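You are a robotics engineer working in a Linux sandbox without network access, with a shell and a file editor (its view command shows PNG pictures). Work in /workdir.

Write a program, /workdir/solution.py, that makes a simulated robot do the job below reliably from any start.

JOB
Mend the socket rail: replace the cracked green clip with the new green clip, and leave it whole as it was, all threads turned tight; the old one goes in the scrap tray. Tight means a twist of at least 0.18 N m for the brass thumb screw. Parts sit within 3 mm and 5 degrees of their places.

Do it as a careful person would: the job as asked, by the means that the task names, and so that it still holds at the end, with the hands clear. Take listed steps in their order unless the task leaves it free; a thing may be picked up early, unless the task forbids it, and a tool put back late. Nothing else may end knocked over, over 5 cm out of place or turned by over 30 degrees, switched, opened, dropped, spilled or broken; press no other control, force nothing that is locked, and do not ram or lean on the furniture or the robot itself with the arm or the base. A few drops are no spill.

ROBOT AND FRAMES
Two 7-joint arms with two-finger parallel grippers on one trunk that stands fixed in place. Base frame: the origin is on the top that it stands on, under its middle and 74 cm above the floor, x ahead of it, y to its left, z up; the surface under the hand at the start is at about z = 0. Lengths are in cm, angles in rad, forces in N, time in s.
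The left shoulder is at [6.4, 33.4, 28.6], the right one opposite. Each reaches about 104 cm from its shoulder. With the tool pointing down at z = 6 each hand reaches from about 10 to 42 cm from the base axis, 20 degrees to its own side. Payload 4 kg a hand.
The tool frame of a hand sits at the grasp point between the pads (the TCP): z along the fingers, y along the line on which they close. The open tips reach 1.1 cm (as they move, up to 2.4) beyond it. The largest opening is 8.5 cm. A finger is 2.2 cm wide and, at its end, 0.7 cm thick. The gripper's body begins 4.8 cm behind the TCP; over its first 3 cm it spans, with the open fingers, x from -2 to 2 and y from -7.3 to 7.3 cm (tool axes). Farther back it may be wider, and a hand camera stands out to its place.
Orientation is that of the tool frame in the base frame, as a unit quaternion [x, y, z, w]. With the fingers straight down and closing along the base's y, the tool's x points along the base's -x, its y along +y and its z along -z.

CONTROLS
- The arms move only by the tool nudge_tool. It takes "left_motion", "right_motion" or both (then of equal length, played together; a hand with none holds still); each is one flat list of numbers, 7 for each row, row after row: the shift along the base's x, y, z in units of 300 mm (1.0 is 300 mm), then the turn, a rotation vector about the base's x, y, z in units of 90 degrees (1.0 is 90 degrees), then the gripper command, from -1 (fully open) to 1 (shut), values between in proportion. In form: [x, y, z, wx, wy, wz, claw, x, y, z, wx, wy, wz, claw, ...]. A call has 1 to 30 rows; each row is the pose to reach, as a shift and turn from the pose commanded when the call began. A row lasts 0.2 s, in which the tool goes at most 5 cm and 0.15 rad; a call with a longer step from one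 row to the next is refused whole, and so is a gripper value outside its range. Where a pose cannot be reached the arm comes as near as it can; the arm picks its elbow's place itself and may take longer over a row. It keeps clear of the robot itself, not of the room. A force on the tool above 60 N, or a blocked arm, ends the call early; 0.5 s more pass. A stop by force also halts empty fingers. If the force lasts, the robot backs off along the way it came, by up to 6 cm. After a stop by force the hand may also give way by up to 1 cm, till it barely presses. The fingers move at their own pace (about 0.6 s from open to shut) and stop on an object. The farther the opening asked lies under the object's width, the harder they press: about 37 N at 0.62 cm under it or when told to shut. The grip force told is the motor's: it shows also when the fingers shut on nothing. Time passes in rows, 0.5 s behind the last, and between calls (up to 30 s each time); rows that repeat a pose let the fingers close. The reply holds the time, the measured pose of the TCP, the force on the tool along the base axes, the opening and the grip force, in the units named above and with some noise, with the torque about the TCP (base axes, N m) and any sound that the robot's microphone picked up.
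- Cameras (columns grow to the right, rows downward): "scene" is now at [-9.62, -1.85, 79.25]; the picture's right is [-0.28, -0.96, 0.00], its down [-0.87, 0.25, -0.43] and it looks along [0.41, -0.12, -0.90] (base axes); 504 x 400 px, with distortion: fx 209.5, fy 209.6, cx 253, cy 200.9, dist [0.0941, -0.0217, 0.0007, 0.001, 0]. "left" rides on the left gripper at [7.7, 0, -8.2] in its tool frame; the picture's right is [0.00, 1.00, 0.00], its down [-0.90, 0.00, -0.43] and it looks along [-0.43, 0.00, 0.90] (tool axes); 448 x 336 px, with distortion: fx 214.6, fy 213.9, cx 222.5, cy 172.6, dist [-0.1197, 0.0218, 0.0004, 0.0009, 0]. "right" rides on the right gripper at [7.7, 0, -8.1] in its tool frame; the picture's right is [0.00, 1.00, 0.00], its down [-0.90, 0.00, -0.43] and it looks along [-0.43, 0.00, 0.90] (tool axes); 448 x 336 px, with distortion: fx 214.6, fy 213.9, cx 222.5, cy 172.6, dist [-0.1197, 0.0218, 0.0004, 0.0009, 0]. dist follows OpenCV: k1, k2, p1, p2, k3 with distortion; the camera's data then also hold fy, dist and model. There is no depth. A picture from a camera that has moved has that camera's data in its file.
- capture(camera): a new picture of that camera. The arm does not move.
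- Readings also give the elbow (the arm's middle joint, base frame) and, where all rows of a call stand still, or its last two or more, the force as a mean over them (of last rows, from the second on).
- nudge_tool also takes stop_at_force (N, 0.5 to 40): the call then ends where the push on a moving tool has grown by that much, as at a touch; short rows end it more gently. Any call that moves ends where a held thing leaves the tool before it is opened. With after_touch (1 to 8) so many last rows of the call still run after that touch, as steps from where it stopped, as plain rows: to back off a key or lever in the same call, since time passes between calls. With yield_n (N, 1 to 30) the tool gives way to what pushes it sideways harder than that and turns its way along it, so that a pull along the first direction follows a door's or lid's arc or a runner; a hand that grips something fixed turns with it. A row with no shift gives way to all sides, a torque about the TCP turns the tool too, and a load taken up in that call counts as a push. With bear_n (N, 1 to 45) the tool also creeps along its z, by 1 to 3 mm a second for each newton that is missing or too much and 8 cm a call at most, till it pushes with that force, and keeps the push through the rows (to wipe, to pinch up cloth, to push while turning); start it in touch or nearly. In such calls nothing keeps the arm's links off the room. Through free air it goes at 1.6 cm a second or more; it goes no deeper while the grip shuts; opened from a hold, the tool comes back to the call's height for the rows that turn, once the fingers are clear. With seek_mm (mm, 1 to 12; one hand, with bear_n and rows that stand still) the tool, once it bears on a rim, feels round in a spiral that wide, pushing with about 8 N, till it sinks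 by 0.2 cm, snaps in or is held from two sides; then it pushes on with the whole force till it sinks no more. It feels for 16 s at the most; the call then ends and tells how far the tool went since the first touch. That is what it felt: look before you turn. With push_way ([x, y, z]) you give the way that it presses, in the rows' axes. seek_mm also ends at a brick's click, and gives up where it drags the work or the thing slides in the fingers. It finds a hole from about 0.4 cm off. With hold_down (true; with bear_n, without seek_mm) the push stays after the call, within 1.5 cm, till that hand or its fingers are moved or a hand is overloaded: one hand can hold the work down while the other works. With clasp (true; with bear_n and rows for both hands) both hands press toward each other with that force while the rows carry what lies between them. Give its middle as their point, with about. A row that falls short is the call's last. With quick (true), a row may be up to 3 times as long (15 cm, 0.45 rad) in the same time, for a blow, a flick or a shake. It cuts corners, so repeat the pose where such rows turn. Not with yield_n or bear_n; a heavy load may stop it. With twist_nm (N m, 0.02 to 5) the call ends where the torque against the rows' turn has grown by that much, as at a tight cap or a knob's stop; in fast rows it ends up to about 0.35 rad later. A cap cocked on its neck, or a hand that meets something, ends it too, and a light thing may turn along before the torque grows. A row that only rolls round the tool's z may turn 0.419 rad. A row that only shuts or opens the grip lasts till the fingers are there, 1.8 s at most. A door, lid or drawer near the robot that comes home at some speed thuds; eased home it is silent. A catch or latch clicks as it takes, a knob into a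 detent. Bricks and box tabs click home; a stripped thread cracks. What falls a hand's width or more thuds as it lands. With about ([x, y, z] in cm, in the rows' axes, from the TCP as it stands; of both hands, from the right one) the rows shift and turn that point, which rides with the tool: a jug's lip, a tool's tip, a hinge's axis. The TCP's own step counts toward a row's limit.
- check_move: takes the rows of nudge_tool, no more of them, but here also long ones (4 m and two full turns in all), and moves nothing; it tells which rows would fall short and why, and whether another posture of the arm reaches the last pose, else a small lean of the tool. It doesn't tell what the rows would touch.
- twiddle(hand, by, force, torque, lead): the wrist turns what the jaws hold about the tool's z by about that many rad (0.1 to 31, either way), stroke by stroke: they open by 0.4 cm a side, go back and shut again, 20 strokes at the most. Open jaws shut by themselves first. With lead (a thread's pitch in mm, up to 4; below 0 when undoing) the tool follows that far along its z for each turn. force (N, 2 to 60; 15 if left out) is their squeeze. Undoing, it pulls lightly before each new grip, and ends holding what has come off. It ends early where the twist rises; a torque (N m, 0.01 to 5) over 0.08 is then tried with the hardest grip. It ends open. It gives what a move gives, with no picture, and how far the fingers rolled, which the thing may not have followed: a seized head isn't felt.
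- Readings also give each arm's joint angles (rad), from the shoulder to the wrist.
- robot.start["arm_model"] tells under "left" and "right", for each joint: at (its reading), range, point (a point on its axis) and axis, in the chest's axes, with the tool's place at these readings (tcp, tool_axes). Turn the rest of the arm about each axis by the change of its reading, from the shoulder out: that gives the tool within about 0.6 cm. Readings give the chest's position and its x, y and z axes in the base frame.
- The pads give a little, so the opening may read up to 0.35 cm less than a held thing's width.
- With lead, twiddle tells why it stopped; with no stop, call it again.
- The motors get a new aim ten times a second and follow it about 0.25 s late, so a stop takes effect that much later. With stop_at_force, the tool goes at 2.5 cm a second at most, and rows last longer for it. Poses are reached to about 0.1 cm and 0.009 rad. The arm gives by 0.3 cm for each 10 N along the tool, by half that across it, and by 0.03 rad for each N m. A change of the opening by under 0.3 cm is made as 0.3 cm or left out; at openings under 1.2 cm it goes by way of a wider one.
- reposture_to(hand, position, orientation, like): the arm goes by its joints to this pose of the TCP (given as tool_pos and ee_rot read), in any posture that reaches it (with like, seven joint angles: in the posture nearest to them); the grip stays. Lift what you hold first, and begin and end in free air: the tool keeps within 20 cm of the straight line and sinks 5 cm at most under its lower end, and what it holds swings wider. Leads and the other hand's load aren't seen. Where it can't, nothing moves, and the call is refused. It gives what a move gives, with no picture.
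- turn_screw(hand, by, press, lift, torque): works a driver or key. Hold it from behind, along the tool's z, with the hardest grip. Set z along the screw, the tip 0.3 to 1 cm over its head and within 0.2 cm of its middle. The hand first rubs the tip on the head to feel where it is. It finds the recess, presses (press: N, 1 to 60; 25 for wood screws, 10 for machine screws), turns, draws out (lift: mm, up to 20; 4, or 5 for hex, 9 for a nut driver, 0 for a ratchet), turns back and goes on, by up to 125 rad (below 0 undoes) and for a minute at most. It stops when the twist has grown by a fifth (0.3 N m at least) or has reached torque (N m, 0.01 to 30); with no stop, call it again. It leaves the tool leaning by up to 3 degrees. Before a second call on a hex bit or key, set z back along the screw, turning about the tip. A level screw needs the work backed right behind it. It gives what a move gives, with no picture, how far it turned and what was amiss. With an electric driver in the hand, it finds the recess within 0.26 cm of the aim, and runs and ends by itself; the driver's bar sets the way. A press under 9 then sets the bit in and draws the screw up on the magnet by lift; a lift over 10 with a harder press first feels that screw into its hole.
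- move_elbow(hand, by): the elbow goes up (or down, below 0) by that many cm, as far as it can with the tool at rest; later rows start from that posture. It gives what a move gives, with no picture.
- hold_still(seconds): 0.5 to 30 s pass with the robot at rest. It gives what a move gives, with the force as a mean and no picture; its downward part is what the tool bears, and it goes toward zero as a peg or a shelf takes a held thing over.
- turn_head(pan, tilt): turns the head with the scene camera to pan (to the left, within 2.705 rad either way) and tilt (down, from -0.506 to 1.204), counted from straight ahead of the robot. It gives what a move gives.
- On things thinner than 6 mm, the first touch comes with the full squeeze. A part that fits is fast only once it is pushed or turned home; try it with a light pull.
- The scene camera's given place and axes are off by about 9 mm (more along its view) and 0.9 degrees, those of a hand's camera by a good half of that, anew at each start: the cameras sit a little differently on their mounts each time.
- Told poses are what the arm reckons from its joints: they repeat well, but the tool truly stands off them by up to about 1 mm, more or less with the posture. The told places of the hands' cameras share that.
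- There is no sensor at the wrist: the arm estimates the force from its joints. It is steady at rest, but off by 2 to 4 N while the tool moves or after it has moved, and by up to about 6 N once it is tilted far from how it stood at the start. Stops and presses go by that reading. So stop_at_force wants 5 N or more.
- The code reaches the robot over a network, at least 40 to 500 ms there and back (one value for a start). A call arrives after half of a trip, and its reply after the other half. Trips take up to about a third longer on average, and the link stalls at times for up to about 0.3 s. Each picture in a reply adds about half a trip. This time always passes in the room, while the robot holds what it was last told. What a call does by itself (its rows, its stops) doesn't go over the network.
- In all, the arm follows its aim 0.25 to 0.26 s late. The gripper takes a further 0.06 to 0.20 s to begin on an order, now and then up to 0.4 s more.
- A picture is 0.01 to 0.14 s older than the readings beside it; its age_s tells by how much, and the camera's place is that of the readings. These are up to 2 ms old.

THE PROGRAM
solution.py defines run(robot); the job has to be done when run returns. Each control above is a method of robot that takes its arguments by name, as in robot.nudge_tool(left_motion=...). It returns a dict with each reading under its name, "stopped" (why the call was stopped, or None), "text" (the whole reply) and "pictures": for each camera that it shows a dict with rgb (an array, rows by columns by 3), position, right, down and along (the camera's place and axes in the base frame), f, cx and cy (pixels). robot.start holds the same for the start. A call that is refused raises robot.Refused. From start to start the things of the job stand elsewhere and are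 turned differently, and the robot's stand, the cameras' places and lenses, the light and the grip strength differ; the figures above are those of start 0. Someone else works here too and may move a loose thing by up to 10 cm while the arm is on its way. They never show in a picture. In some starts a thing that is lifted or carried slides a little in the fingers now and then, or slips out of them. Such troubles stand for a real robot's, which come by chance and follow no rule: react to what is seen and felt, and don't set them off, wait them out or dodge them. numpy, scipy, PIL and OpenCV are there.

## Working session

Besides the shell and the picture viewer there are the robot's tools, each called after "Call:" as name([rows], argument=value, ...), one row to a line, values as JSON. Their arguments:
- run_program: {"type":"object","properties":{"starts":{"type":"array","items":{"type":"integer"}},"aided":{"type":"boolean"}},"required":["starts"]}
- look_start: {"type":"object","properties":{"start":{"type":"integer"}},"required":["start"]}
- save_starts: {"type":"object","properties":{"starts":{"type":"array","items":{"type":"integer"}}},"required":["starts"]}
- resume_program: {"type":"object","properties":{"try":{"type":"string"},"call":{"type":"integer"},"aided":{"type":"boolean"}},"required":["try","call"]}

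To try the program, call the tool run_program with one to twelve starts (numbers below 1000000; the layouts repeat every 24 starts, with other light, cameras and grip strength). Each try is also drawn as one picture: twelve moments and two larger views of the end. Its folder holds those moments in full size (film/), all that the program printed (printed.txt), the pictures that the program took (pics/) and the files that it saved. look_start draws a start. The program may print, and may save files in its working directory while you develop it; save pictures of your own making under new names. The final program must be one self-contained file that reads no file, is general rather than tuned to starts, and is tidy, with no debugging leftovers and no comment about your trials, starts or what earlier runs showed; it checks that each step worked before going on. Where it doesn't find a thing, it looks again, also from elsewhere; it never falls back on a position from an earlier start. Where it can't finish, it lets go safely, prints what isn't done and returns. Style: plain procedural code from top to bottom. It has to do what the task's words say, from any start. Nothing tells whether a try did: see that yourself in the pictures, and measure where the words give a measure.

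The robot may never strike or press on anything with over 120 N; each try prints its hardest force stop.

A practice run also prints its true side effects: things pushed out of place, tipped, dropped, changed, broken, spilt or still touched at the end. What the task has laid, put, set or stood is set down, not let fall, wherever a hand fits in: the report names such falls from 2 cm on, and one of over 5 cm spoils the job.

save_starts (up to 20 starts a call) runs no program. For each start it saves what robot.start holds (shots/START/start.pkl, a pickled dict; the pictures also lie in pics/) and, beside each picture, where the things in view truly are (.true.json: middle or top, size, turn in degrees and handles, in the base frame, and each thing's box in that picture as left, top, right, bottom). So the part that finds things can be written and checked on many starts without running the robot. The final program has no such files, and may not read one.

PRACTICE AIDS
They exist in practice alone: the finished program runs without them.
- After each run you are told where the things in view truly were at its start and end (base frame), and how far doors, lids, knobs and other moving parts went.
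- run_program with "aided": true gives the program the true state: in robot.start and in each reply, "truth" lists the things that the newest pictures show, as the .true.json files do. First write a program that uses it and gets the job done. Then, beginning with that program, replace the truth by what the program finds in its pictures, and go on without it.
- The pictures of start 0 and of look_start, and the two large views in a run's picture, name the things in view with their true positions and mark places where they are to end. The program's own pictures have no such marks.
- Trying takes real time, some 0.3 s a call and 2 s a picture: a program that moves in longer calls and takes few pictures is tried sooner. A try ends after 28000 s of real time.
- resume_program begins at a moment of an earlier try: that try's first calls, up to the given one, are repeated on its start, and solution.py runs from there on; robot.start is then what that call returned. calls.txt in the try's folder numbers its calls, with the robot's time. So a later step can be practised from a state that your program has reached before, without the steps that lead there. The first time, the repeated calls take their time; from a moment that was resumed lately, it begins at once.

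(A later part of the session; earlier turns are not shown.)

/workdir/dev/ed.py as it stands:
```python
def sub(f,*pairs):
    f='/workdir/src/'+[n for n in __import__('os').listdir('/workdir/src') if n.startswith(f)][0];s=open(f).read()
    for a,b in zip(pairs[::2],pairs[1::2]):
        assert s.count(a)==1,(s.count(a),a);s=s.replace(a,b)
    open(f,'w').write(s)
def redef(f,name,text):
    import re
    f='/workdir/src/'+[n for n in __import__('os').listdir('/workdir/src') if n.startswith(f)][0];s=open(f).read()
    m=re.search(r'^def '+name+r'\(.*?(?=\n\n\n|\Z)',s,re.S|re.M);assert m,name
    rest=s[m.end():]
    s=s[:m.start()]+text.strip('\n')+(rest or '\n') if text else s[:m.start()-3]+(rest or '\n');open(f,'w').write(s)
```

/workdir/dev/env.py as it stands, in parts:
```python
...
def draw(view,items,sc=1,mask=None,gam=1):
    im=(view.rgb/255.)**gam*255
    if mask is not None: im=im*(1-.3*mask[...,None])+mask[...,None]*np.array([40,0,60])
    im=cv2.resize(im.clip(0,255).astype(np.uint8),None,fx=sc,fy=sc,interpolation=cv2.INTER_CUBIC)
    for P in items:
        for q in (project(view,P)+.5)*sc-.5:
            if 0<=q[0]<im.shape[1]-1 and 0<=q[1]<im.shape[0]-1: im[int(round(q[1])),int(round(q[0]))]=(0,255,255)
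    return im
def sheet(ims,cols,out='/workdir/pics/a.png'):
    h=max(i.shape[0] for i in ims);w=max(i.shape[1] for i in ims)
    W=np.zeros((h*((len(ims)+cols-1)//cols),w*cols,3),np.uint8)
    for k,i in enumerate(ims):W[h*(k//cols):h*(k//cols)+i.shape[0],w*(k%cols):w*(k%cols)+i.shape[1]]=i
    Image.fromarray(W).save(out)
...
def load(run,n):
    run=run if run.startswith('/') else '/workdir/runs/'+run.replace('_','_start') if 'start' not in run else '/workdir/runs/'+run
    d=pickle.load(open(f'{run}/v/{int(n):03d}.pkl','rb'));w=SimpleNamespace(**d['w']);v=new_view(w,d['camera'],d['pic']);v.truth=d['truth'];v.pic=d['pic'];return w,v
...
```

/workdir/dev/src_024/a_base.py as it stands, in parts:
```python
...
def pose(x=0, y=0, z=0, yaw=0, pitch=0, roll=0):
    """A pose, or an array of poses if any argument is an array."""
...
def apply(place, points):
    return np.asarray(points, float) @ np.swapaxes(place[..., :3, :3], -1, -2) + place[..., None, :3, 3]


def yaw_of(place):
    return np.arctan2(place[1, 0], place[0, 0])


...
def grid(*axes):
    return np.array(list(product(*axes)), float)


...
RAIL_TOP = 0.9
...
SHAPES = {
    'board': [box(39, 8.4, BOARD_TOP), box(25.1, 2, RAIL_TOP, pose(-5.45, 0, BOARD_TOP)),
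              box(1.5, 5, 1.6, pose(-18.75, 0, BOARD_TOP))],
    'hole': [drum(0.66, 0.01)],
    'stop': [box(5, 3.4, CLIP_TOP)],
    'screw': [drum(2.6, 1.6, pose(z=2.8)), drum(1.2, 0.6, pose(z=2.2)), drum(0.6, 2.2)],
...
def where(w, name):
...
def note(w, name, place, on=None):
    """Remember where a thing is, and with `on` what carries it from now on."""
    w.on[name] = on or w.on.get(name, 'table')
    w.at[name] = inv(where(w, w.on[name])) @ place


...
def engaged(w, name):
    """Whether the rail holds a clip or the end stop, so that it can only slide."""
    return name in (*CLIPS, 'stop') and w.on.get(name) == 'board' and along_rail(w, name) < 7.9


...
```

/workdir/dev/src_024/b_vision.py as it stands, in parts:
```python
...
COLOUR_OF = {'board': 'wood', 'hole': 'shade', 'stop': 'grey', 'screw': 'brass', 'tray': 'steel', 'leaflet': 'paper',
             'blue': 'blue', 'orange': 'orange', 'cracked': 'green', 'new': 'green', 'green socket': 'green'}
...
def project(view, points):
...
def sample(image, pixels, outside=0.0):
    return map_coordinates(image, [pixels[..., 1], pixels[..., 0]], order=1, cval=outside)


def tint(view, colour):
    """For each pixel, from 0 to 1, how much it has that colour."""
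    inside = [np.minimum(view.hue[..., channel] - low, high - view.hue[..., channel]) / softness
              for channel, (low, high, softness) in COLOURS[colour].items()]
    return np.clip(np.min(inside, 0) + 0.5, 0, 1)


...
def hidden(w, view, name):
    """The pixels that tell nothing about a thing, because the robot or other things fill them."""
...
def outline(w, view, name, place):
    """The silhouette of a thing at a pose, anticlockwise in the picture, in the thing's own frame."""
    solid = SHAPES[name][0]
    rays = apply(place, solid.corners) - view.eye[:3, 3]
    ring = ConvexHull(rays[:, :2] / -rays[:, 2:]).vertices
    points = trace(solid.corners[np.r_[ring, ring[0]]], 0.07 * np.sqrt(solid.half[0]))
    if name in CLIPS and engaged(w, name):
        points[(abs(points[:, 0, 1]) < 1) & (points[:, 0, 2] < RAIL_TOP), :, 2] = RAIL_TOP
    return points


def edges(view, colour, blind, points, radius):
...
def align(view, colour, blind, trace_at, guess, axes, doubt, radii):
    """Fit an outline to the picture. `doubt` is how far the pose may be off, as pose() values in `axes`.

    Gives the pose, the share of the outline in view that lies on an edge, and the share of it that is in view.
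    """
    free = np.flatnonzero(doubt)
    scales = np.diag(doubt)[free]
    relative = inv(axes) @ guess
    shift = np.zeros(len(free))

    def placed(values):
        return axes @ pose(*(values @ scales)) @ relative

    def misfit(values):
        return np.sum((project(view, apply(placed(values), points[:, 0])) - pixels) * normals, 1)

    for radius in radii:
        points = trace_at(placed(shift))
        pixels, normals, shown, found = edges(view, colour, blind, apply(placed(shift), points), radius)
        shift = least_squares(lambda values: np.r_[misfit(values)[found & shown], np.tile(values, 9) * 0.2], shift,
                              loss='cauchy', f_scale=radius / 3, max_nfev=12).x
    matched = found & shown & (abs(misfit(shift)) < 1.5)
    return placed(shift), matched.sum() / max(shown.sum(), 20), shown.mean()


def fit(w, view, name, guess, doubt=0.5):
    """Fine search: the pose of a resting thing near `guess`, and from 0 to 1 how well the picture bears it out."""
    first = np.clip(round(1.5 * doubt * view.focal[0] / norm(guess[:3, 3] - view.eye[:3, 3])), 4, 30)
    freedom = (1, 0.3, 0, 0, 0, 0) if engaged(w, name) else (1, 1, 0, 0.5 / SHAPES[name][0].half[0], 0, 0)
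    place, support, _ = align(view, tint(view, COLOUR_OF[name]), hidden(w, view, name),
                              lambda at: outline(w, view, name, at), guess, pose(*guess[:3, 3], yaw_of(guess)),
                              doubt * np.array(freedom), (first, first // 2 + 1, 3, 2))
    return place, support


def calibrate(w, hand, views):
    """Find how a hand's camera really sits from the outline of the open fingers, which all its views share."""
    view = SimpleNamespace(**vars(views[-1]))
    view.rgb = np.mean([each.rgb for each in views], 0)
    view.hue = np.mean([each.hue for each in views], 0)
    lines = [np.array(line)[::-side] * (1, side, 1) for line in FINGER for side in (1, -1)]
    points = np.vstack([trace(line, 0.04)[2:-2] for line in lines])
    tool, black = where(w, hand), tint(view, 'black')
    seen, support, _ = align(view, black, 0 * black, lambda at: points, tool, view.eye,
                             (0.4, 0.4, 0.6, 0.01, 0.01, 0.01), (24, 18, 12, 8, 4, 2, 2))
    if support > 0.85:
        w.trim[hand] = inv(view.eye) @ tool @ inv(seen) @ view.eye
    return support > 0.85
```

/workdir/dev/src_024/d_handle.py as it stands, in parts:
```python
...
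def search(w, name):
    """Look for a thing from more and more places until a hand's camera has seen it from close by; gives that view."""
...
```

```bash
cd /workdir; grep 'see v\|STEP\|SEARCH' runs/024_start107/log.txt | sed -n '/STEP undo/,/STEP fetch/p' | cut -c1-130 | head -48; for r in runs/02[4]_* runs/019_*; do grep 'board ok' $r/log.txt | python -c "
import sys,re
for l in sys.stdin:
    m=re.search(r'ERR \[(.*?), (.*?)\]',l)
    if m and (float(m[1])**2+float(m[2])**2)**.5>.5 and ' s board' not in l and '107' not in '$r': print('$r'[5:],l[:130].rstrip())"; done
```

```text
  48.9 STEP undo the thumb screw call 28
  54.9   see v11 l board ok [1.0] at [28.82, -18.85, 0.0] y-65.5 ERR [-0.08, 0.05] dz 0.00 dyaw -0.5 tilt 0
  54.9   see v11 l screw ok [0.98] at [8.59, -0.06, 1.6] y0.9 ERR [-0.17, -0.09] dz 0.00 dyaw 0.4 tilt 0
 275.8 SEARCH board
 280.1   see v14 l board ok [0.98] at [28.85, -18.83, 0.0] y-65.5 ERR [-0.05, 0.07] dz 0.00 dyaw -0.5 tilt 0
 282.1   see v15 l board ok [1.0] at [28.86, -18.86, 0.0] y-65.5 ERR [-0.04, 0.04] dz 0.00 dyaw -0.5 tilt 0
 282.1   see v15 l stop ok [0.91] at [10.34, -0.04, 2.2] y-0.3 ERR [-0.09, 0.01] dz -0.00 dyaw -0.8 tilt 0
 282.1 STEP set the end stop aside call 53
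 286.7   see v16 l board ok [1.0] at [28.88, -18.82, 0.0] y-65.5 ERR [-0.02, 0.08] dz 0.00 dyaw -0.5 tilt 0
 286.7   see v16 l stop ok [0.82] at [10.36, -0.02, 2.2] y-0.3 ERR [-0.04, 0.05] dz -0.00 dyaw -0.8 tilt 0
 304.9   see v19 l board ok [0.99] at [28.84, -18.85, 0.0] y-65.3 ERR [-0.06, 0.05] dz 0.00 dyaw -0.3 tilt 0
 304.9   see v19 l stop ok [0.94] at [12.02, 8.6, 0.0] y0.2 ERR [-0.05, 0.08] dz 0.00 dyaw -0.2 tilt 0
 304.9 STEP slide the clips off call 68
 308.1   see v20 l board ok [1.0] at [30.52, -22.41, 0.0] y-65.3 ERR [1.62, -3.51] dz 0.00 dyaw -0.3 tilt 0
 308.1   see v20 l blue MISS [0.0] at [2.95, 0.0, 2.2] y0.0 ERR [1.55, -3.49] dz -0.00 dyaw -0.3 tilt 0
 308.1 SEARCH board
 312.5   see v21 l board ok [0.9] at [30.41, -22.25, 0.0] y-65.5 ERR [1.51, -3.35] dz 0.00 dyaw -0.5 tilt 0
 314.4   see v22 l board ok [0.91] at [30.46, -22.39, 0.0] y-65.5 ERR [1.56, -3.49] dz 0.00 dyaw -0.5 tilt 0
 319.0   see v23 l board ok [0.86] at [30.54, -22.36, 0.0] y-65.3 ERR [1.64, -3.46] dz 0.00 dyaw -0.3 tilt 0
 319.0   see v23 l blue MISS [0.0] at [2.95, 0.0, 2.2] y-0.0 ERR [1.57, -3.44] dz -0.00 dyaw -0.3 tilt 0
 319.0 SEARCH board
 323.6   see v24 l board ok [0.89] at [30.41, -22.23, 0.0] y-65.5 ERR [1.51, -3.33] dz 0.00 dyaw -0.5 tilt 0
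 325.5   see v25 l board ok [0.89] at [30.31, -22.11, 0.0] y-65.5 ERR [1.41, -3.21] dz 0.00 dyaw -0.5 tilt 0
 330.2   see v26 l board ok [0.75] at [30.41, -22.06, 0.0] y-65.3 ERR [1.51, -3.16] dz 0.00 dyaw -0.3 tilt 0
 330.2   see v26 l blue MISS [0.0] at [2.95, 0.0, 2.2] y-0.0 ERR [1.44, -3.14] dz 0.00 dyaw -0.3 tilt 0
 340.9 SEARCH board
 345.4   see v28 l board ok [0.9] at [30.13, -21.63, 0.0] y-65.5 ERR [1.23, -2.73] dz 0.00 dyaw -0.5 tilt 0
 347.3   see v29 l board ok [0.92] at [30.07, -21.51, 0.0] y-65.5 ERR [1.17, -2.61] dz 0.00 dyaw -0.5 tilt 0
 347.3   see v29 l blue MISS [0.04] at [2.95, 0.0, 2.2] y-0.0 ERR [1.09, -2.6] dz -0.00 dyaw -0.5 tilt 0
 351.7   see v30 l board ok [0.91] at [30.14, -21.53, 0.0] y-65.3 ERR [1.24, -2.63] dz 0.00 dyaw -0.3 tilt 0
 351.7   see v30 l blue MISS [0.0] at [2.95, 0.0, 2.2] y-0.0 ERR [1.17, -2.61] dz -0.00 dyaw -0.3 tilt 0
 351.7 SEARCH board
 356.3   see v31 l board ok [0.91] at [30.21, -21.8, 0.0] y-65.5 ERR [1.31, -2.9] dz 0.00 dyaw -0.5 tilt 0
 358.2   see v32 l board ok [0.9] at [29.64, -20.59, 0.0] y-65.5 ERR [0.74, -1.69] dz 0.00 dyaw -0.5 tilt 0
 362.6   see v33 l board ok [1.0] at [29.82, -20.86, 0.0] y-65.4 ERR [0.92, -1.96] dz 0.00 dyaw -0.4 tilt 0
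 362.6   see v33 l blue MISS [0.0] at [2.95, 0.0, 2.2] y0.0 ERR [0.85, -1.94] dz -0.00 dyaw -0.4 tilt 0
 362.6 SEARCH board
 367.0   see v34 l board ok [0.94] at [29.12, -19.4, 0.0] y-65.5 ERR [0.22, -0.5] dz 0.00 dyaw -0.5 tilt 0
 368.9   see v35 l board ok [0.99] at [28.85, -18.84, 0.0] y-65.5 ERR [-0.05, 0.06] dz 0.00 dyaw -0.5 tilt 0
 373.6   see v36 l board ok [1.0] at [28.86, -18.61, 0.0] y-65.3 ERR [-0.04, 0.29] dz 0.00 dyaw -0.3 tilt 0
 373.6   see v36 l blue ok [1.0] at [2.98, -0.03, 2.2] y-0.0 ERR [-0.05, 0.11] dz -0.00 dyaw -0.3 tilt 0
 392.0   see v38 l board ok [0.97] at [28.89, -18.86, 0.0] y-65.2 ERR [-0.01, 0.04] dz 0.00 dyaw -0.2 tilt 0
 392.0   see v38 l blue ok [1.0] at [18.28, 0.06, 2.2] y0.8 ERR [0.02, 0.03] dz 0.00 dyaw 0.6 tilt 0
 394.8   see v39 l board ok [1.0] at [29.78, -20.81, 0.0] y-65.4 ERR [0.88, -1.91] dz 0.00 dyaw -0.4 tilt 0
 394.8   see v39 l orange MISS [0.09] at [-0.86, -0.0, 2.2] y0.0 ERR [0.82, -1.93] dz -0.00 dyaw -0.4 tilt 0
 394.8 SEARCH board
 399.0   see v40 l board ok [1.0] at [28.84, -18.75, 0.0] y-65.4 ERR [-0.06, 0.15] dz 0.00 dyaw -0.4 tilt 0
 401.7   see v41 l board ok [1.0] at [28.84, -18.83, 0.0] y-65.6 ERR [-0.06, 0.07] dz 0.00 dyaw -0.6 tilt 0
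024_start100  329.5   see v19 l board ok [1.0] at [17.2, -18.9, 0.0] y-44.4 ERR [-0.5, 0.4] dz 0.00 dyaw -0.4 tilt 0
024_start100  626.6   see v53 l board ok [1.0] at [17.22, -18.99, 0.0] y-44.4 ERR [-0.48, 0.31] dz 0.00 dyaw -0.4 tilt 0
024_start100  651.0   see v56 l board ok [0.99] at [17.16, -18.91, 0.0] y-44.4 ERR [-0.54, 0.39] dz 0.00 dyaw -0.4 tilt 0
024_start101  639.7   see v59 r board ok [1.0] at [26.18, 24.31, 0.0] y-102.1 ERR [-0.12, -1.09] dz 0.00 dyaw -0.1 tilt 0
024_start110  646.6   see v59 r board ok [1.0] at [26.33, 20.67, 0.0] y-114.7 ERR [0.23, 0.67] dz 0.00 dyaw 0.3 tilt 0
024_start114  550.3   see v51 r board ok [1.0] at [25.18, 24.44, 0.0] y-118.5 ERR [-0.32, -0.46] dz 0.00 dyaw 0.5 tilt 0
019_start19  369.0   see v20 r board ok [0.96] at [22.31, -32.42, 0.0] y-41.0 ERR [-0.29, 0.48] dz 0.00 dyaw -0.0 tilt 0
019_start19  511.4   see v34 l board ok [0.92] at [22.04, -32.3, 0.0] y-40.5 ERR [-0.66, 0.5] dz 0.00 dyaw 0.5 tilt 0
019_start5  417.2   see v28 l board ok [1.0] at [26.88, 24.87, 0.0] y-101.8 ERR [0.58, -0.23] dz 0.00 dyaw 0.2 tilt 0
019_start5  509.3   see v41 l board ok [0.88] at [26.57, 25.56, 0.0] y-101.5 ERR [0.27, 0.46] dz 0.00 dyaw 0.5 tilt 0
019_start6  324.7   see v14 r board ok [0.83] at [29.15, -27.59, 0.0] y-45.8 ERR [-0.25, 0.51] dz 0.00 dyaw 0.2 tilt 0
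```

```bash
cd /workdir; python - <<'E'
exec(open('/workdir/dev/env.py').read())
ims=[]
for r,n in (('024_107',20),('024_107',22),('024_101',59),('024_100',19),('024_110',59),('024_100',53)):
    w,v=load(r,n);P=where(w,'board');Q,s=fit(w,v,'board',P);t=v.truth['socket rail board'];T=pose(*t['centre'][:2],0,yaw_of(P))
    print(r,n,'prior',(inv(T)@P)[:2,3].round(2),'fit',(inv(T)@Q)[:2,3].round(2),round(s,2),end=' ');note(w,'board',Q);H,s=fit(w,v,'hole',where(w,'hole'));print('hole',(inv(T)@H)[:2,3].round(2),round(s,2))
    ims.append(draw(v,[apply(Q,outline(w,v,'board',Q)[:,0]),apply(H,outline(w,v,'hole',H)[:,0])],1.3,hidden(w,v,'board')))
sheet(ims,3)
E
```

```text
024_107 20 prior [0.01 0.02] fit [3.87 0.01] 1.0 hole [12.37  0.  ] 0.0
024_107 22 prior [ 3.68 -0.02] fit [ 3.82 -0.03] 0.91 hole [12.32 -0.04] 0.0
024_101 59 prior [0.13 0.2 ] fit [1.09 0.12] 1.0 hole [8.6  0.16] 1.0
024_100 19 prior [-0.27 -0.  ] fit [-0.63 -0.06] 1.0 hole [ 8.33 -0.06] 1.0
024_110 59 prior [ 0.05 -0.04] fit [-0.71 -0.08] 1.0 hole [ 8.48 -0.02] 1.0
024_100 53 prior [-0.29 -0.08] fit [-0.56 -0.11] 1.0 hole [ 8.31 -0.09] 1.0
```

View /workdir/pics/a.png

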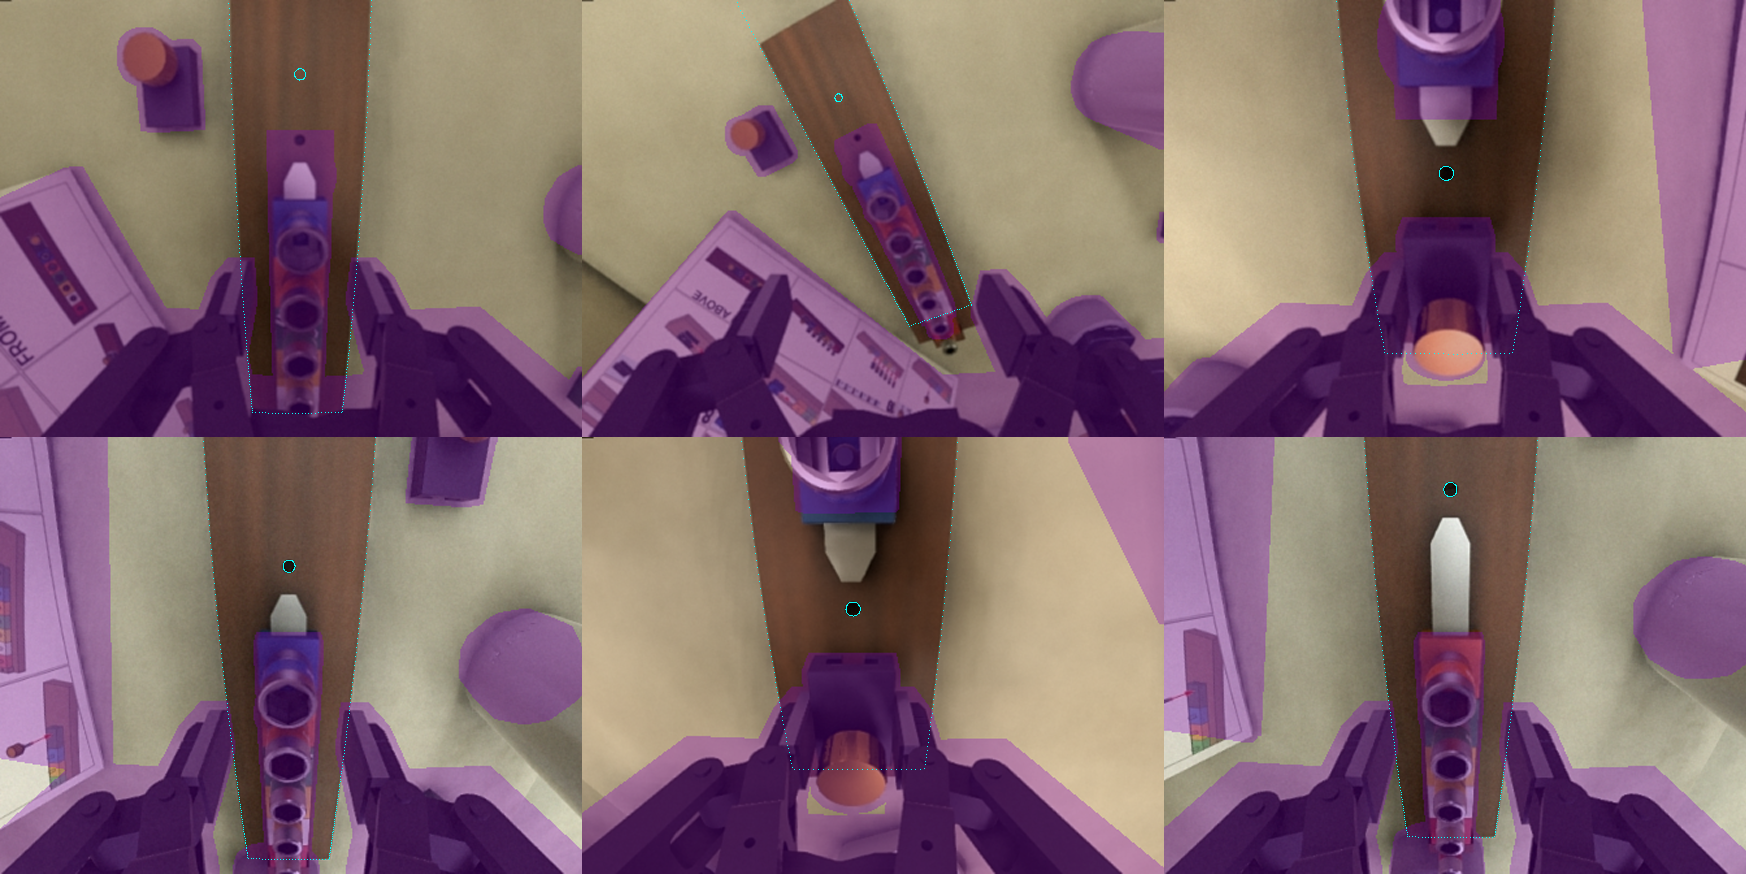

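```bash
cd /workdir; cat > dev/bd.py <<'E'
# board fit from a near-true prior, and from a prior shifted along the board
exec(open('/workdir/dev/env.py').read())
E=[];S=[];W=[]
for run in sorted(glob.glob('/workdir/runs/024_*')):
    for f in sorted(glob.glob(run+'/v/*.pkl'))[5::2]:
        w,v=load(run,f[-7:-4]);t=v.truth.get('socket rail board')
        if v.camera=='scene' or not t: continue
        T=pose(*t['centre'][:2],0,yaw_of(where(w,'board')));note(w,'board',T)
        Q,s=fit(w,v,'board',T)
        if s>.55:
            e=(inv(T)@Q)[:2,3];E.append(e)
            if norm(e)>.55: print(run[14:],f[-7:-4],e.round(2),round(s,2))
            if where(w,v.camera)[2,3]>15:
                note(w,'board',T@pose(4));W.append(fit(w,v,'board',T@pose(4))[1])
        S.append(s)
E=np.array(E);print(len(S),len(E),'abs err pct',np.percentile(abs(E),[50,90,99],axis=0).round(2).tolist(),'support',np.percentile(S,[5,10,20,50]).round(2),'shifted support',np.percentile(W,[10,50,90,100]).round(2))
E
python dev/bd.py; python - <<'E'
exec(open('/workdir/dev/ed.py').read())
sub('b',"""        points[(abs(points[:, 0, 1]) < 1) & (points[:, 0, 2] < RAIL_TOP), :, 2] = RAIL_TOP
""","""        points[(abs(points[:, 0, 1]) < 1) & (points[:, 0, 2] < RAIL_TOP), :, 2] = RAIL_TOP
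    if name == 'board':  # its short ends count fourfold, since they alone tell where it is lengthwise
        points = np.repeat(points, 1 + 3 * np.isclose(abs(points[:, 0, 0]), solid.half[0]), 0)
""")
redef('b','fit','''
def fit(w, view, name, guess, doubt=0.5):
    """Fine search: the pose of a resting thing near `guess`, and from 0 to 1 how well the picture bears it out."""
    half, blind = SHAPES[name][0].half, hidden(w, view, name)
    freedom = np.array((1, 0.3, 0, 0, 0, 0) if engaged(w, name) else (1, 1, 0, 0.5 / half[0], 0, 0))
    if name == 'board':
        ends = apply(guess, grid((-1, 1), np.linspace(-1, 1, 9), [2]) * half)
        freedom[0] = np.sum(sample(blind, project(view, ends), 1) == 0) > 5
    first = np.clip(round(1.5 * doubt * view.focal[0] / norm(guess[:3, 3] - view.eye[:3, 3])), 4, 30)
    return align(view, tint(view, COLOUR_OF[name]), blind, lambda at: outline(w, view, name, at), guess,
                 pose(*guess[:3, 3], yaw_of(guess)), doubt * freedom, (first, first // 2 + 1, 3, 2))
''')
sub('b',"""
    Gives the pose, the share of the outline in view that lies on an edge, and the share of it that is in view.
""","""
    Gives the pose, and the share of the outline in view that lies on an edge.
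""",", 20), shown.mean()",", 20)","""    seen, support, _ = align(view, black, 0 * black, lambda at: points, tool, view.eye,
                             (0.4""","""    seen, support = align(view, black, 0 * black, lambda at: points, tool, view.eye,
                          (0.4""")
E
echo ---; python dev/bd.py
```

```text
024_start100 056 [-0.64 -0.1 ] 1.0
024_start101 026 [0.58 0.09] 1.0
024_start101 030 [-1.26  0.07] 0.94
024_start101 048 [1.13 0.07] 0.99
024_start101 058 [-0.76  0.11] 1.0
024_start103 020 [-1.1  -0.05] 1.0
024_start103 026 [-1.03 -0.08] 1.0
024_start107 020 [3.57 0.01] 1.0
024_start107 046 [-2.41  0.02] 1.0
024_start110 020 [ 1.37 -0.07] 1.0
024_start110 026 [ 1.21 -0.05] 1.0
024_start110 058 [-0.7  -0.07] 1.0
024_start114 050 [ 1.   -0.05] 1.0
024_start117 020 [ 1.59 -0.14] 1.0
388 369 abs err pct [[0.07, 0.07], [0.28, 0.16], [1.29, 0.28]] support [0.62 0.81 0.93 1.  ] shifted support [0.49 0.66 0.93 0.98]
---
024_start100 006 [ 0.   -2.89] 0.92
024_start100 052 [0.   0.71] 0.55
024_start107 060 [-0.    1.44] 1.0
024_start107 074 [-0.    0.58] 0.68
024_start110 040 [-0.   -1.65] 0.57
024_start115 044 [ 0.   -1.35] 0.74
024_start115 068 [0.   1.06] 0.7
024_start117 008 [0.   1.25] 0.94
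024_start118 028 [ 0.  -1.2] 1.0
024_start119 028 [0.   0.67] 0.74
024_start119 038 [-0.  -0.9] 0.65
024_start119 040 [ 0.   -0.82] 0.7
388 366 abs err pct [[0.0, 0.07], [0.15, 0.19], [0.34, 1.28]] support [0.46 0.67 0.83 0.99] shifted support [0.3  0.4  0.82 0.98]
```

```bash
cd /workdir; python - <<'E'
exec(open('/workdir/dev/ed.py').read())
sub('b',"""        ends = apply(guess, grid((-1, 1), np.linspace(-1, 1, 9), [2]) * half)
        freedom[0] = np.sum(sample(blind, project(view, ends), 1) == 0) > 5
""","""        ends = apply(guess, grid((-1, 1), np.linspace(-1, 1, 9), (0, 2)) * half)
        freedom[0] = np.sum(sample(blind, project(view, ends), 1) == 0) > 3
""","max(shown.sum(), 20)","max(shown.sum(), 20, len(shown) / 5)")
E
python dev/bd.py
```

```text
024_start100 056 [-0.66 -0.1 ] 1.0
024_start119 028 [-0.3  -0.51] 0.94
388 354 abs err pct [[0.06, 0.06], [0.2, 0.15], [0.4, 0.26]] support [0.3  0.64 0.84 0.99] shifted support [0.3  0.42 0.78 0.98]
```

```bash
cd /workdir; cat > sw.sh <<'E'
for r in "$@"; do echo -n "${r:5}: "; grep 'twidd' $r/log.txt | python -c "
import sys,re
print(*[re.search(r'twidd (.)',l)[1]+re.search(r'sw(\S+)',l)[1]+'/'+re.search(r'q7 (\S+)',l)[1][:-1] for l in sys.stdin][:18])"; done
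E
bash sw.sh runs/024_*; grep -h -o "!! .*" runs/024_*/log.txt | sed "s/[-0-9.]\+/N/g" | cut -c1-200 | sort | uniq -c | sort -rn | head -20; grep -n 'leant' runs/0{16,19,24}_*/log.txt | cut -c1-220
```

```text
024_start100: l-24/-1.1 l-28/-2.8 l-25/-2.9 l9/-0.4 l44/2.8 l44/2.8 l30/1.6 l30/1.6
024_start101: l-7/-1.5 l-27/-2.9 l-27/-2.9 l-6/-0.7 r27/-2.8 r25/-2.8 r11/-1.8 r11/-1.8
024_start102: r-25/1.3 r-43/2.8 r-43/2.8 r-43/2.9 r35/-2.9 r37/-2.9 r24/-2.0 r24/-2.0
024_start103: r-30/1.3 r-46/2.8 r-45/2.9 r-12/0.6 r35/-2.9 r35/-2.9 r32/-2.7 r2/-0.3
024_start107: l-35/-0.6 l-30/-2.9 l-23/-2.8 l9/-0.2 l35/2.7 l37/2.7 l12/0.4 l13/0.4
024_start110: l-22/-3.0 l-25/-3.0 l-28/-3.0 l-5/-0.8 r20/-2.2 r26/-2.8 r14/-1.9 r14/-2.0
024_start113: l-11/0.3 l-22/-2.8 l-18/-2.7 l-3/-1.2 r35/-3.0 r36/-2.9 r19/-1.7 r20/-1.8
024_start114: r-13/1.6 r-43/2.7 r-47/2.7 r-47/2.7 r25/-2.9 r26/-2.9 r-6/-0.6 r-5/-0.6
024_start115: r-20/1.1 r-41/2.8 r-39/2.9 r-11/0.6 r81/-0.8 r120/-3.0 r123/-0.8 r123/-0.8 r123/-0.8 r121/-0.8 r121/-0.8 r74/0.7 r-34/2.8 r-36/2.7 r-47/2.9 r35/-2.9 r37/-2.8 r19/-1.5
024_start117: r-13/1.2 r-42/2.9 r-42/2.9 r-42/2.9 r37/-2.9 r35/-2.9 r23/-2.0 r23/-2.0
024_start118: r-14/1.0 r-42/2.9 r-42/2.9 r-42/2.9 r37/-2.9 r36/-2.9 r22/-1.8 r23/-1.9
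024_start119: r-4/1.8 r-37/2.8 r-40/2.8 r-41/2.8 r36/-3.0 r36/-2.9 r8/-0.8 r9/-0.8
     64 !! ['fingers rolled: N', 'strokes: N']
     30 !! ['fingers rolled: N', 'strokes: N', 'stopped: the twist at the wrist rose to the torque asked for']
     10 !! ["stopped in row N (left hand): the force on the tool changed by as much as was asked; the commanded pose now lies on the row's line, as far along as the tool got"]
      7 !! ['fingers rolled: N', 'strokes: N', 'stopped: it has come off its thread and is still held']
      4 !! ['fingers rolled: N', 'strokes: N', 'stopped: the wrist has no room to roll']
      4 !! ["stopped in row N (right hand): the force on the tool changed by as much as was asked; the commanded pose now lies on the row's line, as far along as the tool got"]
      1 !! ['the right forearm leant on something, up to N N', 'fingers rolled: N', 'strokes: N']
      1 !! ['stopped in row N (right hand): the held thing left the tool; the commanded pose is now the measured one']
      1 !! ['fingers rolled: N', 'strokes: N', 'stopped: the arm has no room for the strokes']
runs/019_start23/log.txt:35:  55.3    #28 nudge l <genexpr>/travel [19.71, -4.72, 13.6] f [0.5, -2.3, 0.7] w 8.5 0.1 sw31 q7 -0.58 STOP stopped in row 9 (left hand): the arm was blocked (upper arm on something outside); 
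runs/024_start115/log.txt:367: 740.9    #281 twidd r screw_in/twiddle [28.81, -38.16, 6.76] f [1.3, -0.7, -0.7] w 3.85 0.1 sw81 q7 -0.83  !! ['the right forearm leant on something, up to 7 N', 'fingers rolled: 10.821', '
```

```bash
cd /workdir; sed -n '/STEP tighten/,$p' runs/024_start115/log.txt | head -16 | cut -c1-140; echo; sed -n '28,42p' runs/019_start23/log.txt | cut -c1-420; grep '!!' runs/019_start23/log.txt | grep -v twidd | sed -n '2,3p' | cut -c1-300; python - <<'E'
import pickle
d=pickle.load(open('/workdir/shots/0/start.pkl','rb'))
for h in ('left','right'): print([j['range'] for j in d['arm_model'][h]['joints']] if 'joints' in d['arm_model'][h] else d['arm_model'][h])
E
```

```text
 658.8 STEP tighten the thumb screw call 269
 660.8    #270 nudge r approach/travel [33.14, -41.73, 13.02] f [0.9, 0.6, -0.2] w 4.72 0.2 sw-5 q7 -0.49  
 662.4    #271 nudge r travel/set_jaws [33.14, -41.73, 13.02] f [0.9, 0.6, -0.2] w 3.92 0.0 sw-5 q7 -0.49  
 662.4   see v76 r board ok [1.0] at [22.6, -32.75, 0.0] y-40.8 ERR [0.0, 0.05] dz 0.00 dyaw 0.2 tilt 0
 662.4   see v76 r screw ok [1.0] at [13.9, 0.07, 2.2] y2.5 ERR [0.16, 0.12] dz 0.00 dyaw -42.4 tilt 0
 663.5    #273 nudge r take/approach [33.19, -41.81, 13.03] f [0.4, 0.9, 0.1] w 3.92 0.0 sw-5 q7 -0.47  
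 666.7    #274 nudge r take/approach [33.12, -41.73, 6.98] f [1.2, -0.1, -0.3] w 3.92 0.0 sw-5 q7 -0.55  
 666.7 approach screw ('right', 0, 0)
 668.4    #275 nudge r take/set_jaws [33.17, -41.77, 7.0] f [1.3, 0.0, -0.7] w 2.56 41.9 sw-5 q7 -0.55  
 668.4   inhand v77
 669.5    #277 nudge r g/tighten_screw [33.18, -41.8, 7.28] f [1.8, 0.4, -1.8] w 2.56 42.1 sw-5 q7 -0.55  
 673.0    #278 nudge r tighten_screw/push_screw [28.99, -38.3, 7.26] f [1.8, 0.7, -1.6] w 2.56 41.9 sw-5 q7 -0.63  
 674.6    #279 nudge r tighten_screw/push_screw [29.01, -38.37, 6.9] f [0.7, -2.6, -0.2] w 2.56 41.8 sw-5 q7 -0.63  
 677.3    #280 nudge r tighten_screw/screw_in [28.97, -38.4, 6.88] f [1.0, -2.7, 4.0] w 2.52 41.5 sw2 q7 -1.25  
 740.9    #281 twidd r screw_in/twiddle [28.81, -38.16, 6.76] f [1.3, -0.7, -0.7] w 3.85 0.1 sw81 q7 -0.83  !! ['the right forearm leant on 
 805.2    #282 twidd r screw_in/twiddle [28.93, -38.3, 6.87] f [1.5, -1.0, 0.1] w 3.85 0.1 sw120 q7 -3.06  !! ['fingers rolled: 5.358', 'str

  38.3   see v8 r new ok [0.99] at [-18.1, -30.4, 0.0] y33.8 ERR [-0.04, -0.35] dz 0.00 dyaw 0.3 tilt 0
  42.4    #23 nudge r <genexpr>/travel [8.54, -68.91, 15.95] f [-0.6, 2.3, -0.2] w 8.5 0.1 sw6 q7 0.17  
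  45.2    #24 nudge l visit/travel [17.76, -8.39, 15.91] f [0.7, -1.6, -1.5] w 8.5 0.0 sw-4 q7 0.83  
  47.8    #25 nudge l visit/travel [0.8, -21.31, 10.78] f [0.9, -3.1, 1.3] w 8.5 0.0 sw40 q7 1.54  
  52.6    #26 move_ l visit/travel [0.8, -21.29, 10.75] f [-0.4, -2.3, -0.6] w 8.5 0.0 sw10 q7 -0.35  
  52.6   see v9 l new ok [0.98] at [-18.28, -30.16, 0.0] y34.2 ERR [0.04, -0.06] dz 0.00 dyaw 0.8 tilt 0
  52.6 STEP undo the thumb screw call 27
  55.3    #28 nudge l <genexpr>/travel [19.71, -4.72, 13.6] f [0.5, -2.3, 0.7] w 8.5 0.1 sw31 q7 -0.58 STOP stopped in row 9 (left hand): the arm was blocked (upper arm on something outside); the commanded pose is now the measured one !! ['the left upper arm leant on something, up to 27 N', 'stops so far: 1', 'stopped in row 9 (left hand): the arm was blocked (upper arm on something outside); the commanded pose is no
  55.3 SHORT [0.26, 0.018]
  57.8    #29 nudge l <genexpr>/travel [7.83, 7.06, 16.03] f [0.8, -1.2, 0.2] w 8.5 0.1 sw27 q7 -0.61  !! ['stops so far: 1']
  59.5    #30 move_ l <genexpr>/travel [7.78, 7.03, 16.0] f [1.7, -0.6, -1.1] w 8.5 0.1 sw12 q7 -0.28  !! ['stops so far: 1']
  61.5    #31 nudge r travel/set_jaws [8.52, -68.91, 15.95] f [-0.4, 1.5, 0.0] w 3.86 0.1 sw6 q7 0.17  !! ['stops so far: 1']
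  64.1    #32 nudge r approach/travel [33.32, -51.84, 13.95] f [-1.5, 0.0, -0.4] w 3.86 0.3 sw-1 q7 0.04  !! ['stops so far: 1']
  66.5    #33 nudge r approach/travel [37.09, -30.98, 12.36] f [-1.1, 1.3, -0.4] w 3.86 0.0 sw-5 q7 -0.06  !! ['stops so far: 1']
  66.5   see v10 r board ok [0.97] at [31.86, -24.25, 0.0] y-52.6 ERR [0.06, -0.05] dz 0.00 dyaw 0.4 tilt 0
  57.8    #29 nudge l <genexpr>/travel [7.83, 7.06, 16.03] f [0.8, -1.2, 0.2] w 8.5 0.1 sw27 q7 -0.61  !! ['stops so far: 1']
  59.5    #30 move_ l <genexpr>/travel [7.78, 7.03, 16.0] f [1.7, -0.6, -1.1] w 8.5 0.1 sw12 q7 -0.28  !! ['stops so far: 1']
{'at': [0.81245, 0.64752, 0.03176, 0.78994, -0.01868, 1.70257, 2.35131], 'range': [[-3.05433, 3.05433], [-2.19911, 2.19911], [-3.05433, 3.05433], [0.03491, 2.53073], [-3.05433, 3.05433], [-2.04204, 2.04204], [-3.05433, 3.05433]], 'point': [[6.0, 33.0, -12.83], [6.39, 33.37, 0.0], [15.58, 24.6, 16.78], [23.85, 14.93, 33.55], [37.94, -0.19, 36.32], [45.32, -7.66, 37.73], [45.34, -7.68, 20.98]], 'axis': [[0.0, 0.0, -1.0], [0.726, 0.6877, 0.0], [0.4148, -0.4379, 0.7976], [0.7083, 0.7057, 0.0191], [0.6977, -0.7039, 0.1332], [0.7102, 0.704, 0.0005], [0.0017, -0.0009, -1.0]], 'slides': [False, False, False, False, False, False, False], 'tcp': [45.36, -7.7, 6.78], 'tool_axes': [[-1.0, -0.0005, -0.0017], [-0.0005, 1.0, -0.0009], [0.0017, -0.0009, -1.0]]}
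{'at': [-0.30089, 0.50527, 0.44087, 1.43012, -0.21921, 1.25419, -2.38063], 'range': [[-3.05433, 3.05433], [-2.19911, 2.19911], [-3.05433, 3.05433], [0.03491, 2.53073], [-3.05433, 3.05433], [-2.04204, 2.04204], [-3.05433, 3.05433]], 'point': [[6.0, -33.0, -12.83], [5.84, -33.51, 0.0], [15.38, -37.14, 18.41], [25.5, -39.68, 36.69], [40.24, -52.86, 30.08], [47.54, -59.8, 26.79], [47.56, -59.79, 10.04]], 'axis': [[0.0, 0.0, 1.0], [0.2963, 0.9551, 0.0], [-0.4623, 0.1434, -0.8751], [0.6246, 0.7532, -0.2065], [-0.688, 0.6558, 0.3108], [0.69, 0.7238, 0.0002], [-0.0005, 0.0002, 1.0]], 'slides': [False, False, False, False, False, False, False], 'tcp': [47.57, -59.79, -4.16], 'tool_axes': [[-1.0, 0.0005, -0.0005], [0.0005, 1.0, -0.0002], [0.0005, -0.0002, -1.0]]}
```

```bash
cd /workdir; grep 'nudge\|move_' runs/024_*/log.txt | grep -v 'screw\|withdraw' | python -c "
import sys,re
for l in sys.stdin:
    s=int(re.search(r'sw(\S+)',l)[1])
    if abs(s)>=22 or 'move_' in l: print(re.sub(r' f \[.*?\] w \S+ \S+','',l[14:17]+l[26:130]).rstrip())" | head -70
```

```text
100  29.3    #11 nudge r visit/travel [23.06, -15.02, 21.28] sw-24 q7 -0.60
100  31.3    #12 move_ r visit/travel [23.06, -15.02, 21.28] sw-11 q7 -0.38
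100  38.8    #17 move_ r visit/travel [25.12, -14.97, 17.8] sw-10 q7 -0.24
100 494.6    #142 move_ r approach/travel [25.33, -27.08, 10.69] sw-11 q7 2.38
100 522.3    #152 nudge r bring_over/travel [44.08, -41.63, 8.39] sw28 q7 -0.
100 524.3    #153 move_ r bring_over/travel [44.1, -41.61, 8.42] sw12 q7 -0.
100 528.4    #154 nudge r bring_over/travel [48.74, -54.64, 6.81] sw37 q7 -2.
100 530.5    #155 move_ r bring_over/travel [48.75, -54.71, 6.77] sw12 q7 -2.4
101 330.1    #70 nudge l <genexpr>/travel [25.42, 63.28, 16.05] sw-22 q7 0.5
101 331.8    #71 move_ l <genexpr>/travel [25.48, 63.27, 16.02] sw-10 q7 0.
101 428.2    #112 move_ l approach/travel [4.43, 53.77, 8.39] sw-10 q7 0.24
101 505.2    #153 move_ l bring_over/travel [14.91, 9.9, 6.13] sw11 q7 0.11
101 508.6    #154 nudge l bring_over/travel [16.55, 4.08, 7.01] sw28 q7 1.25
101 510.5    #155 move_ l bring_over/travel [16.52, 4.14, 7.01] sw11 q7 1.70
101 553.6    #180 nudge l <genexpr>/travel [8.56, 68.84, 15.93] sw-29 q7 0.62
101 555.6    #181 move_ l <genexpr>/travel [8.56, 68.86, 15.96] sw-11 q7 0.26
102  24.5    #11 nudge r visit/travel [32.6, -25.5, 21.37] sw-25 q7 -0.24
102  26.4    #12 move_ r visit/travel [32.62, -25.48, 21.34] sw-11 q7 0.01
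102 306.8    #76 nudge r approach/travel [31.88, -34.73, 11.69] sw-28 q7 0.46
102 308.6    #77 move_ r approach/travel [31.9, -34.74, 11.71] sw-13 q7 0.83
102 312.5    #78 nudge r approach/travel [28.74, -27.69, 10.59] sw-32 q7 1.83
102 314.7    #79 move_ r approach/travel [28.74, -27.69, 10.62] sw-11 q7 2.38
102 344.4    #93 move_ r <genexpr>/travel [8.6, -68.97, 16.03] sw11 q7 0.27
102 391.6    #118 move_ l approach/travel [7.11, -12.93, 8.49] sw-11 q7 -1.13
102 822.2    #267 move_ r <genexpr>/travel [8.62, -68.93, 15.99] sw13 q7 0.33
107  21.7    #10 nudge r visit/travel [39.67, -18.19, 19.54] sw-31 q7 -0.65
107  23.6    #11 move_ r visit/travel [39.68, -18.2, 19.52] sw-12 q7 -0.39
107 449.1    #156 nudge l approach/travel [15.58, -13.07, 13.61] sw23 q7 0.37
107 450.6    #157 move_ l approach/travel [15.57, -13.12, 13.59] sw12 q7 0.53
107 453.2    #158 nudge l approach/travel [-6.12, -16.52, 8.42] sw25 q7 0.93
107 455.1    #159 move_ l approach/travel [-6.1, -16.51, 8.37] sw9 q7 1.36
110  30.0    #12 move_ l visit/travel [31.25, 45.11, 22.4] sw11 q7 -0.39
110  33.3    #13 nudge l visit/travel [34.73, 17.23, 19.54] sw30 q7 -0.39
110  35.3    #14 move_ l visit/travel [34.73, 17.23, 19.55] sw10 q7 -0.12
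110 341.6    #73 move_ l <genexpr>/travel [8.58, 68.88, 16.0] sw-11 q7 0.28
110 511.7    #153 nudge l bring_over/travel [15.47, -12.96, 6.6] sw32 q7 1.
110 513.7    #154 move_ l bring_over/travel [15.47, -12.96, 6.61] sw11 q7 2.0
110 557.2    #179 nudge l <genexpr>/travel [8.57, 68.88, 16.02] sw-35 q7 0.7
110 559.5    #180 move_ l <genexpr>/travel [8.57, 68.91, 16.03] sw-11 q7 0.2
113  46.0    #25 nudge l visit/travel [1.25, -12.9, 13.56] sw26 q7 1.87
113  47.7    #26 move_ l visit/travel [1.25, -12.89, 13.59] sw10 q7 2.13
113 463.9    #152 move_ r bring_over/travel [38.06, -41.07, 6.91] sw-9 q7 -0.
114  27.2    #11 nudge l visit/travel [36.27, 46.16, 25.09] sw27 q7 -0.36
114  28.9    #12 move_ l visit/travel [36.25, 46.19, 25.11] sw13 q7 -0.15
114  31.7    #13 nudge l visit/travel [33.83, 19.23, 19.58] sw26 q7 -0.33
114  33.2    #14 move_ l visit/travel [33.83, 19.25, 19.6] sw13 q7 -0.14
114 371.8    #107 nudge l approach/travel [16.91, 60.7, 12.07] sw28 q7 0.52
114 373.6    #108 move_ l approach/travel [16.92, 60.73, 12.08] sw13 q7 0.90
114 376.7    #109 nudge l approach/travel [21.33, 51.89, 8.61] sw24 q7 1.59
114 378.4    #110 move_ l approach/travel [21.3, 51.88, 8.58] sw13 q7 1.96
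114 407.6    #126 move_ l approach/travel [22.2, 16.92, 13.36] sw11 q7 2.23
114 459.8    #153 nudge l bring_over/travel [15.76, -13.13, 6.72] sw41 q7 1
114 462.0    #154 move_ l bring_over/travel [15.79, -13.12, 6.75] sw10 q7 2.
114 480.0    #164 move_ l <genexpr>/travel [35.16, 49.45, 13.68] sw-10 q7 1.
114 483.8    #165 nudge l <genexpr>/travel [8.49, 68.91, 16.03] sw-23 q7 0.53
114 485.3    #166 move_ l <genexpr>/travel [8.53, 68.9, 15.99] sw-13 q7 0.33
115  18.0    #8 nudge l visit/travel [29.01, -24.51, 19.57] sw-23 q7 -1.46
115  19.4    #9 move_ l visit/travel [29.03, -24.52, 19.61] sw-11 q7 -1.56
115 287.5    #54 move_ r visit/travel [27.24, -24.65, 19.54] sw-12 q7 0.12
115 414.1    #125 nudge l approach/travel [-3.1, -15.61, 8.59] sw29 q7 2.26
115 415.8    #126 move_ l approach/travel [-3.11, -15.62, 8.62] sw10 q7 2.55
115 539.9    #199 nudge l visit/travel [34.62, -30.86, 19.54] sw-27 q7 -1.6
115 542.0    #201 nudge l visit/travel [31.42, -36.63, 13.66] sw-34 q7 -1.97
115 969.5    #310 nudge r approach/travel [32.84, -41.56, 13.04] sw-24 q7 0.
115 971.2    #311 move_ r approach/travel [32.85, -41.55, 13.04] sw-12 q7 0.
1151169.5    #336 nudge r <genexpr>/travel [8.54, -68.89, 15.91] sw22 q7 0.49
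1151171.1    #337 move_ r <genexpr>/travel [8.54, -68.9, 15.93] sw10 q7 0.26
117  19.9    #8 nudge l visit/travel [28.25, -18.29, 19.54] sw-25 q7 -1.28
117  21.9    #9 move_ l visit/travel [28.28, -18.3, 19.55] sw-11 q7 -1.41
117  53.1    #23 move_ r visit/travel [28.91, -19.49, 17.79] sw-11 q7 0.08Exception ignored on flushing sys.stdout:
BrokenPipeError: [Errno 32] Broken pipe
```

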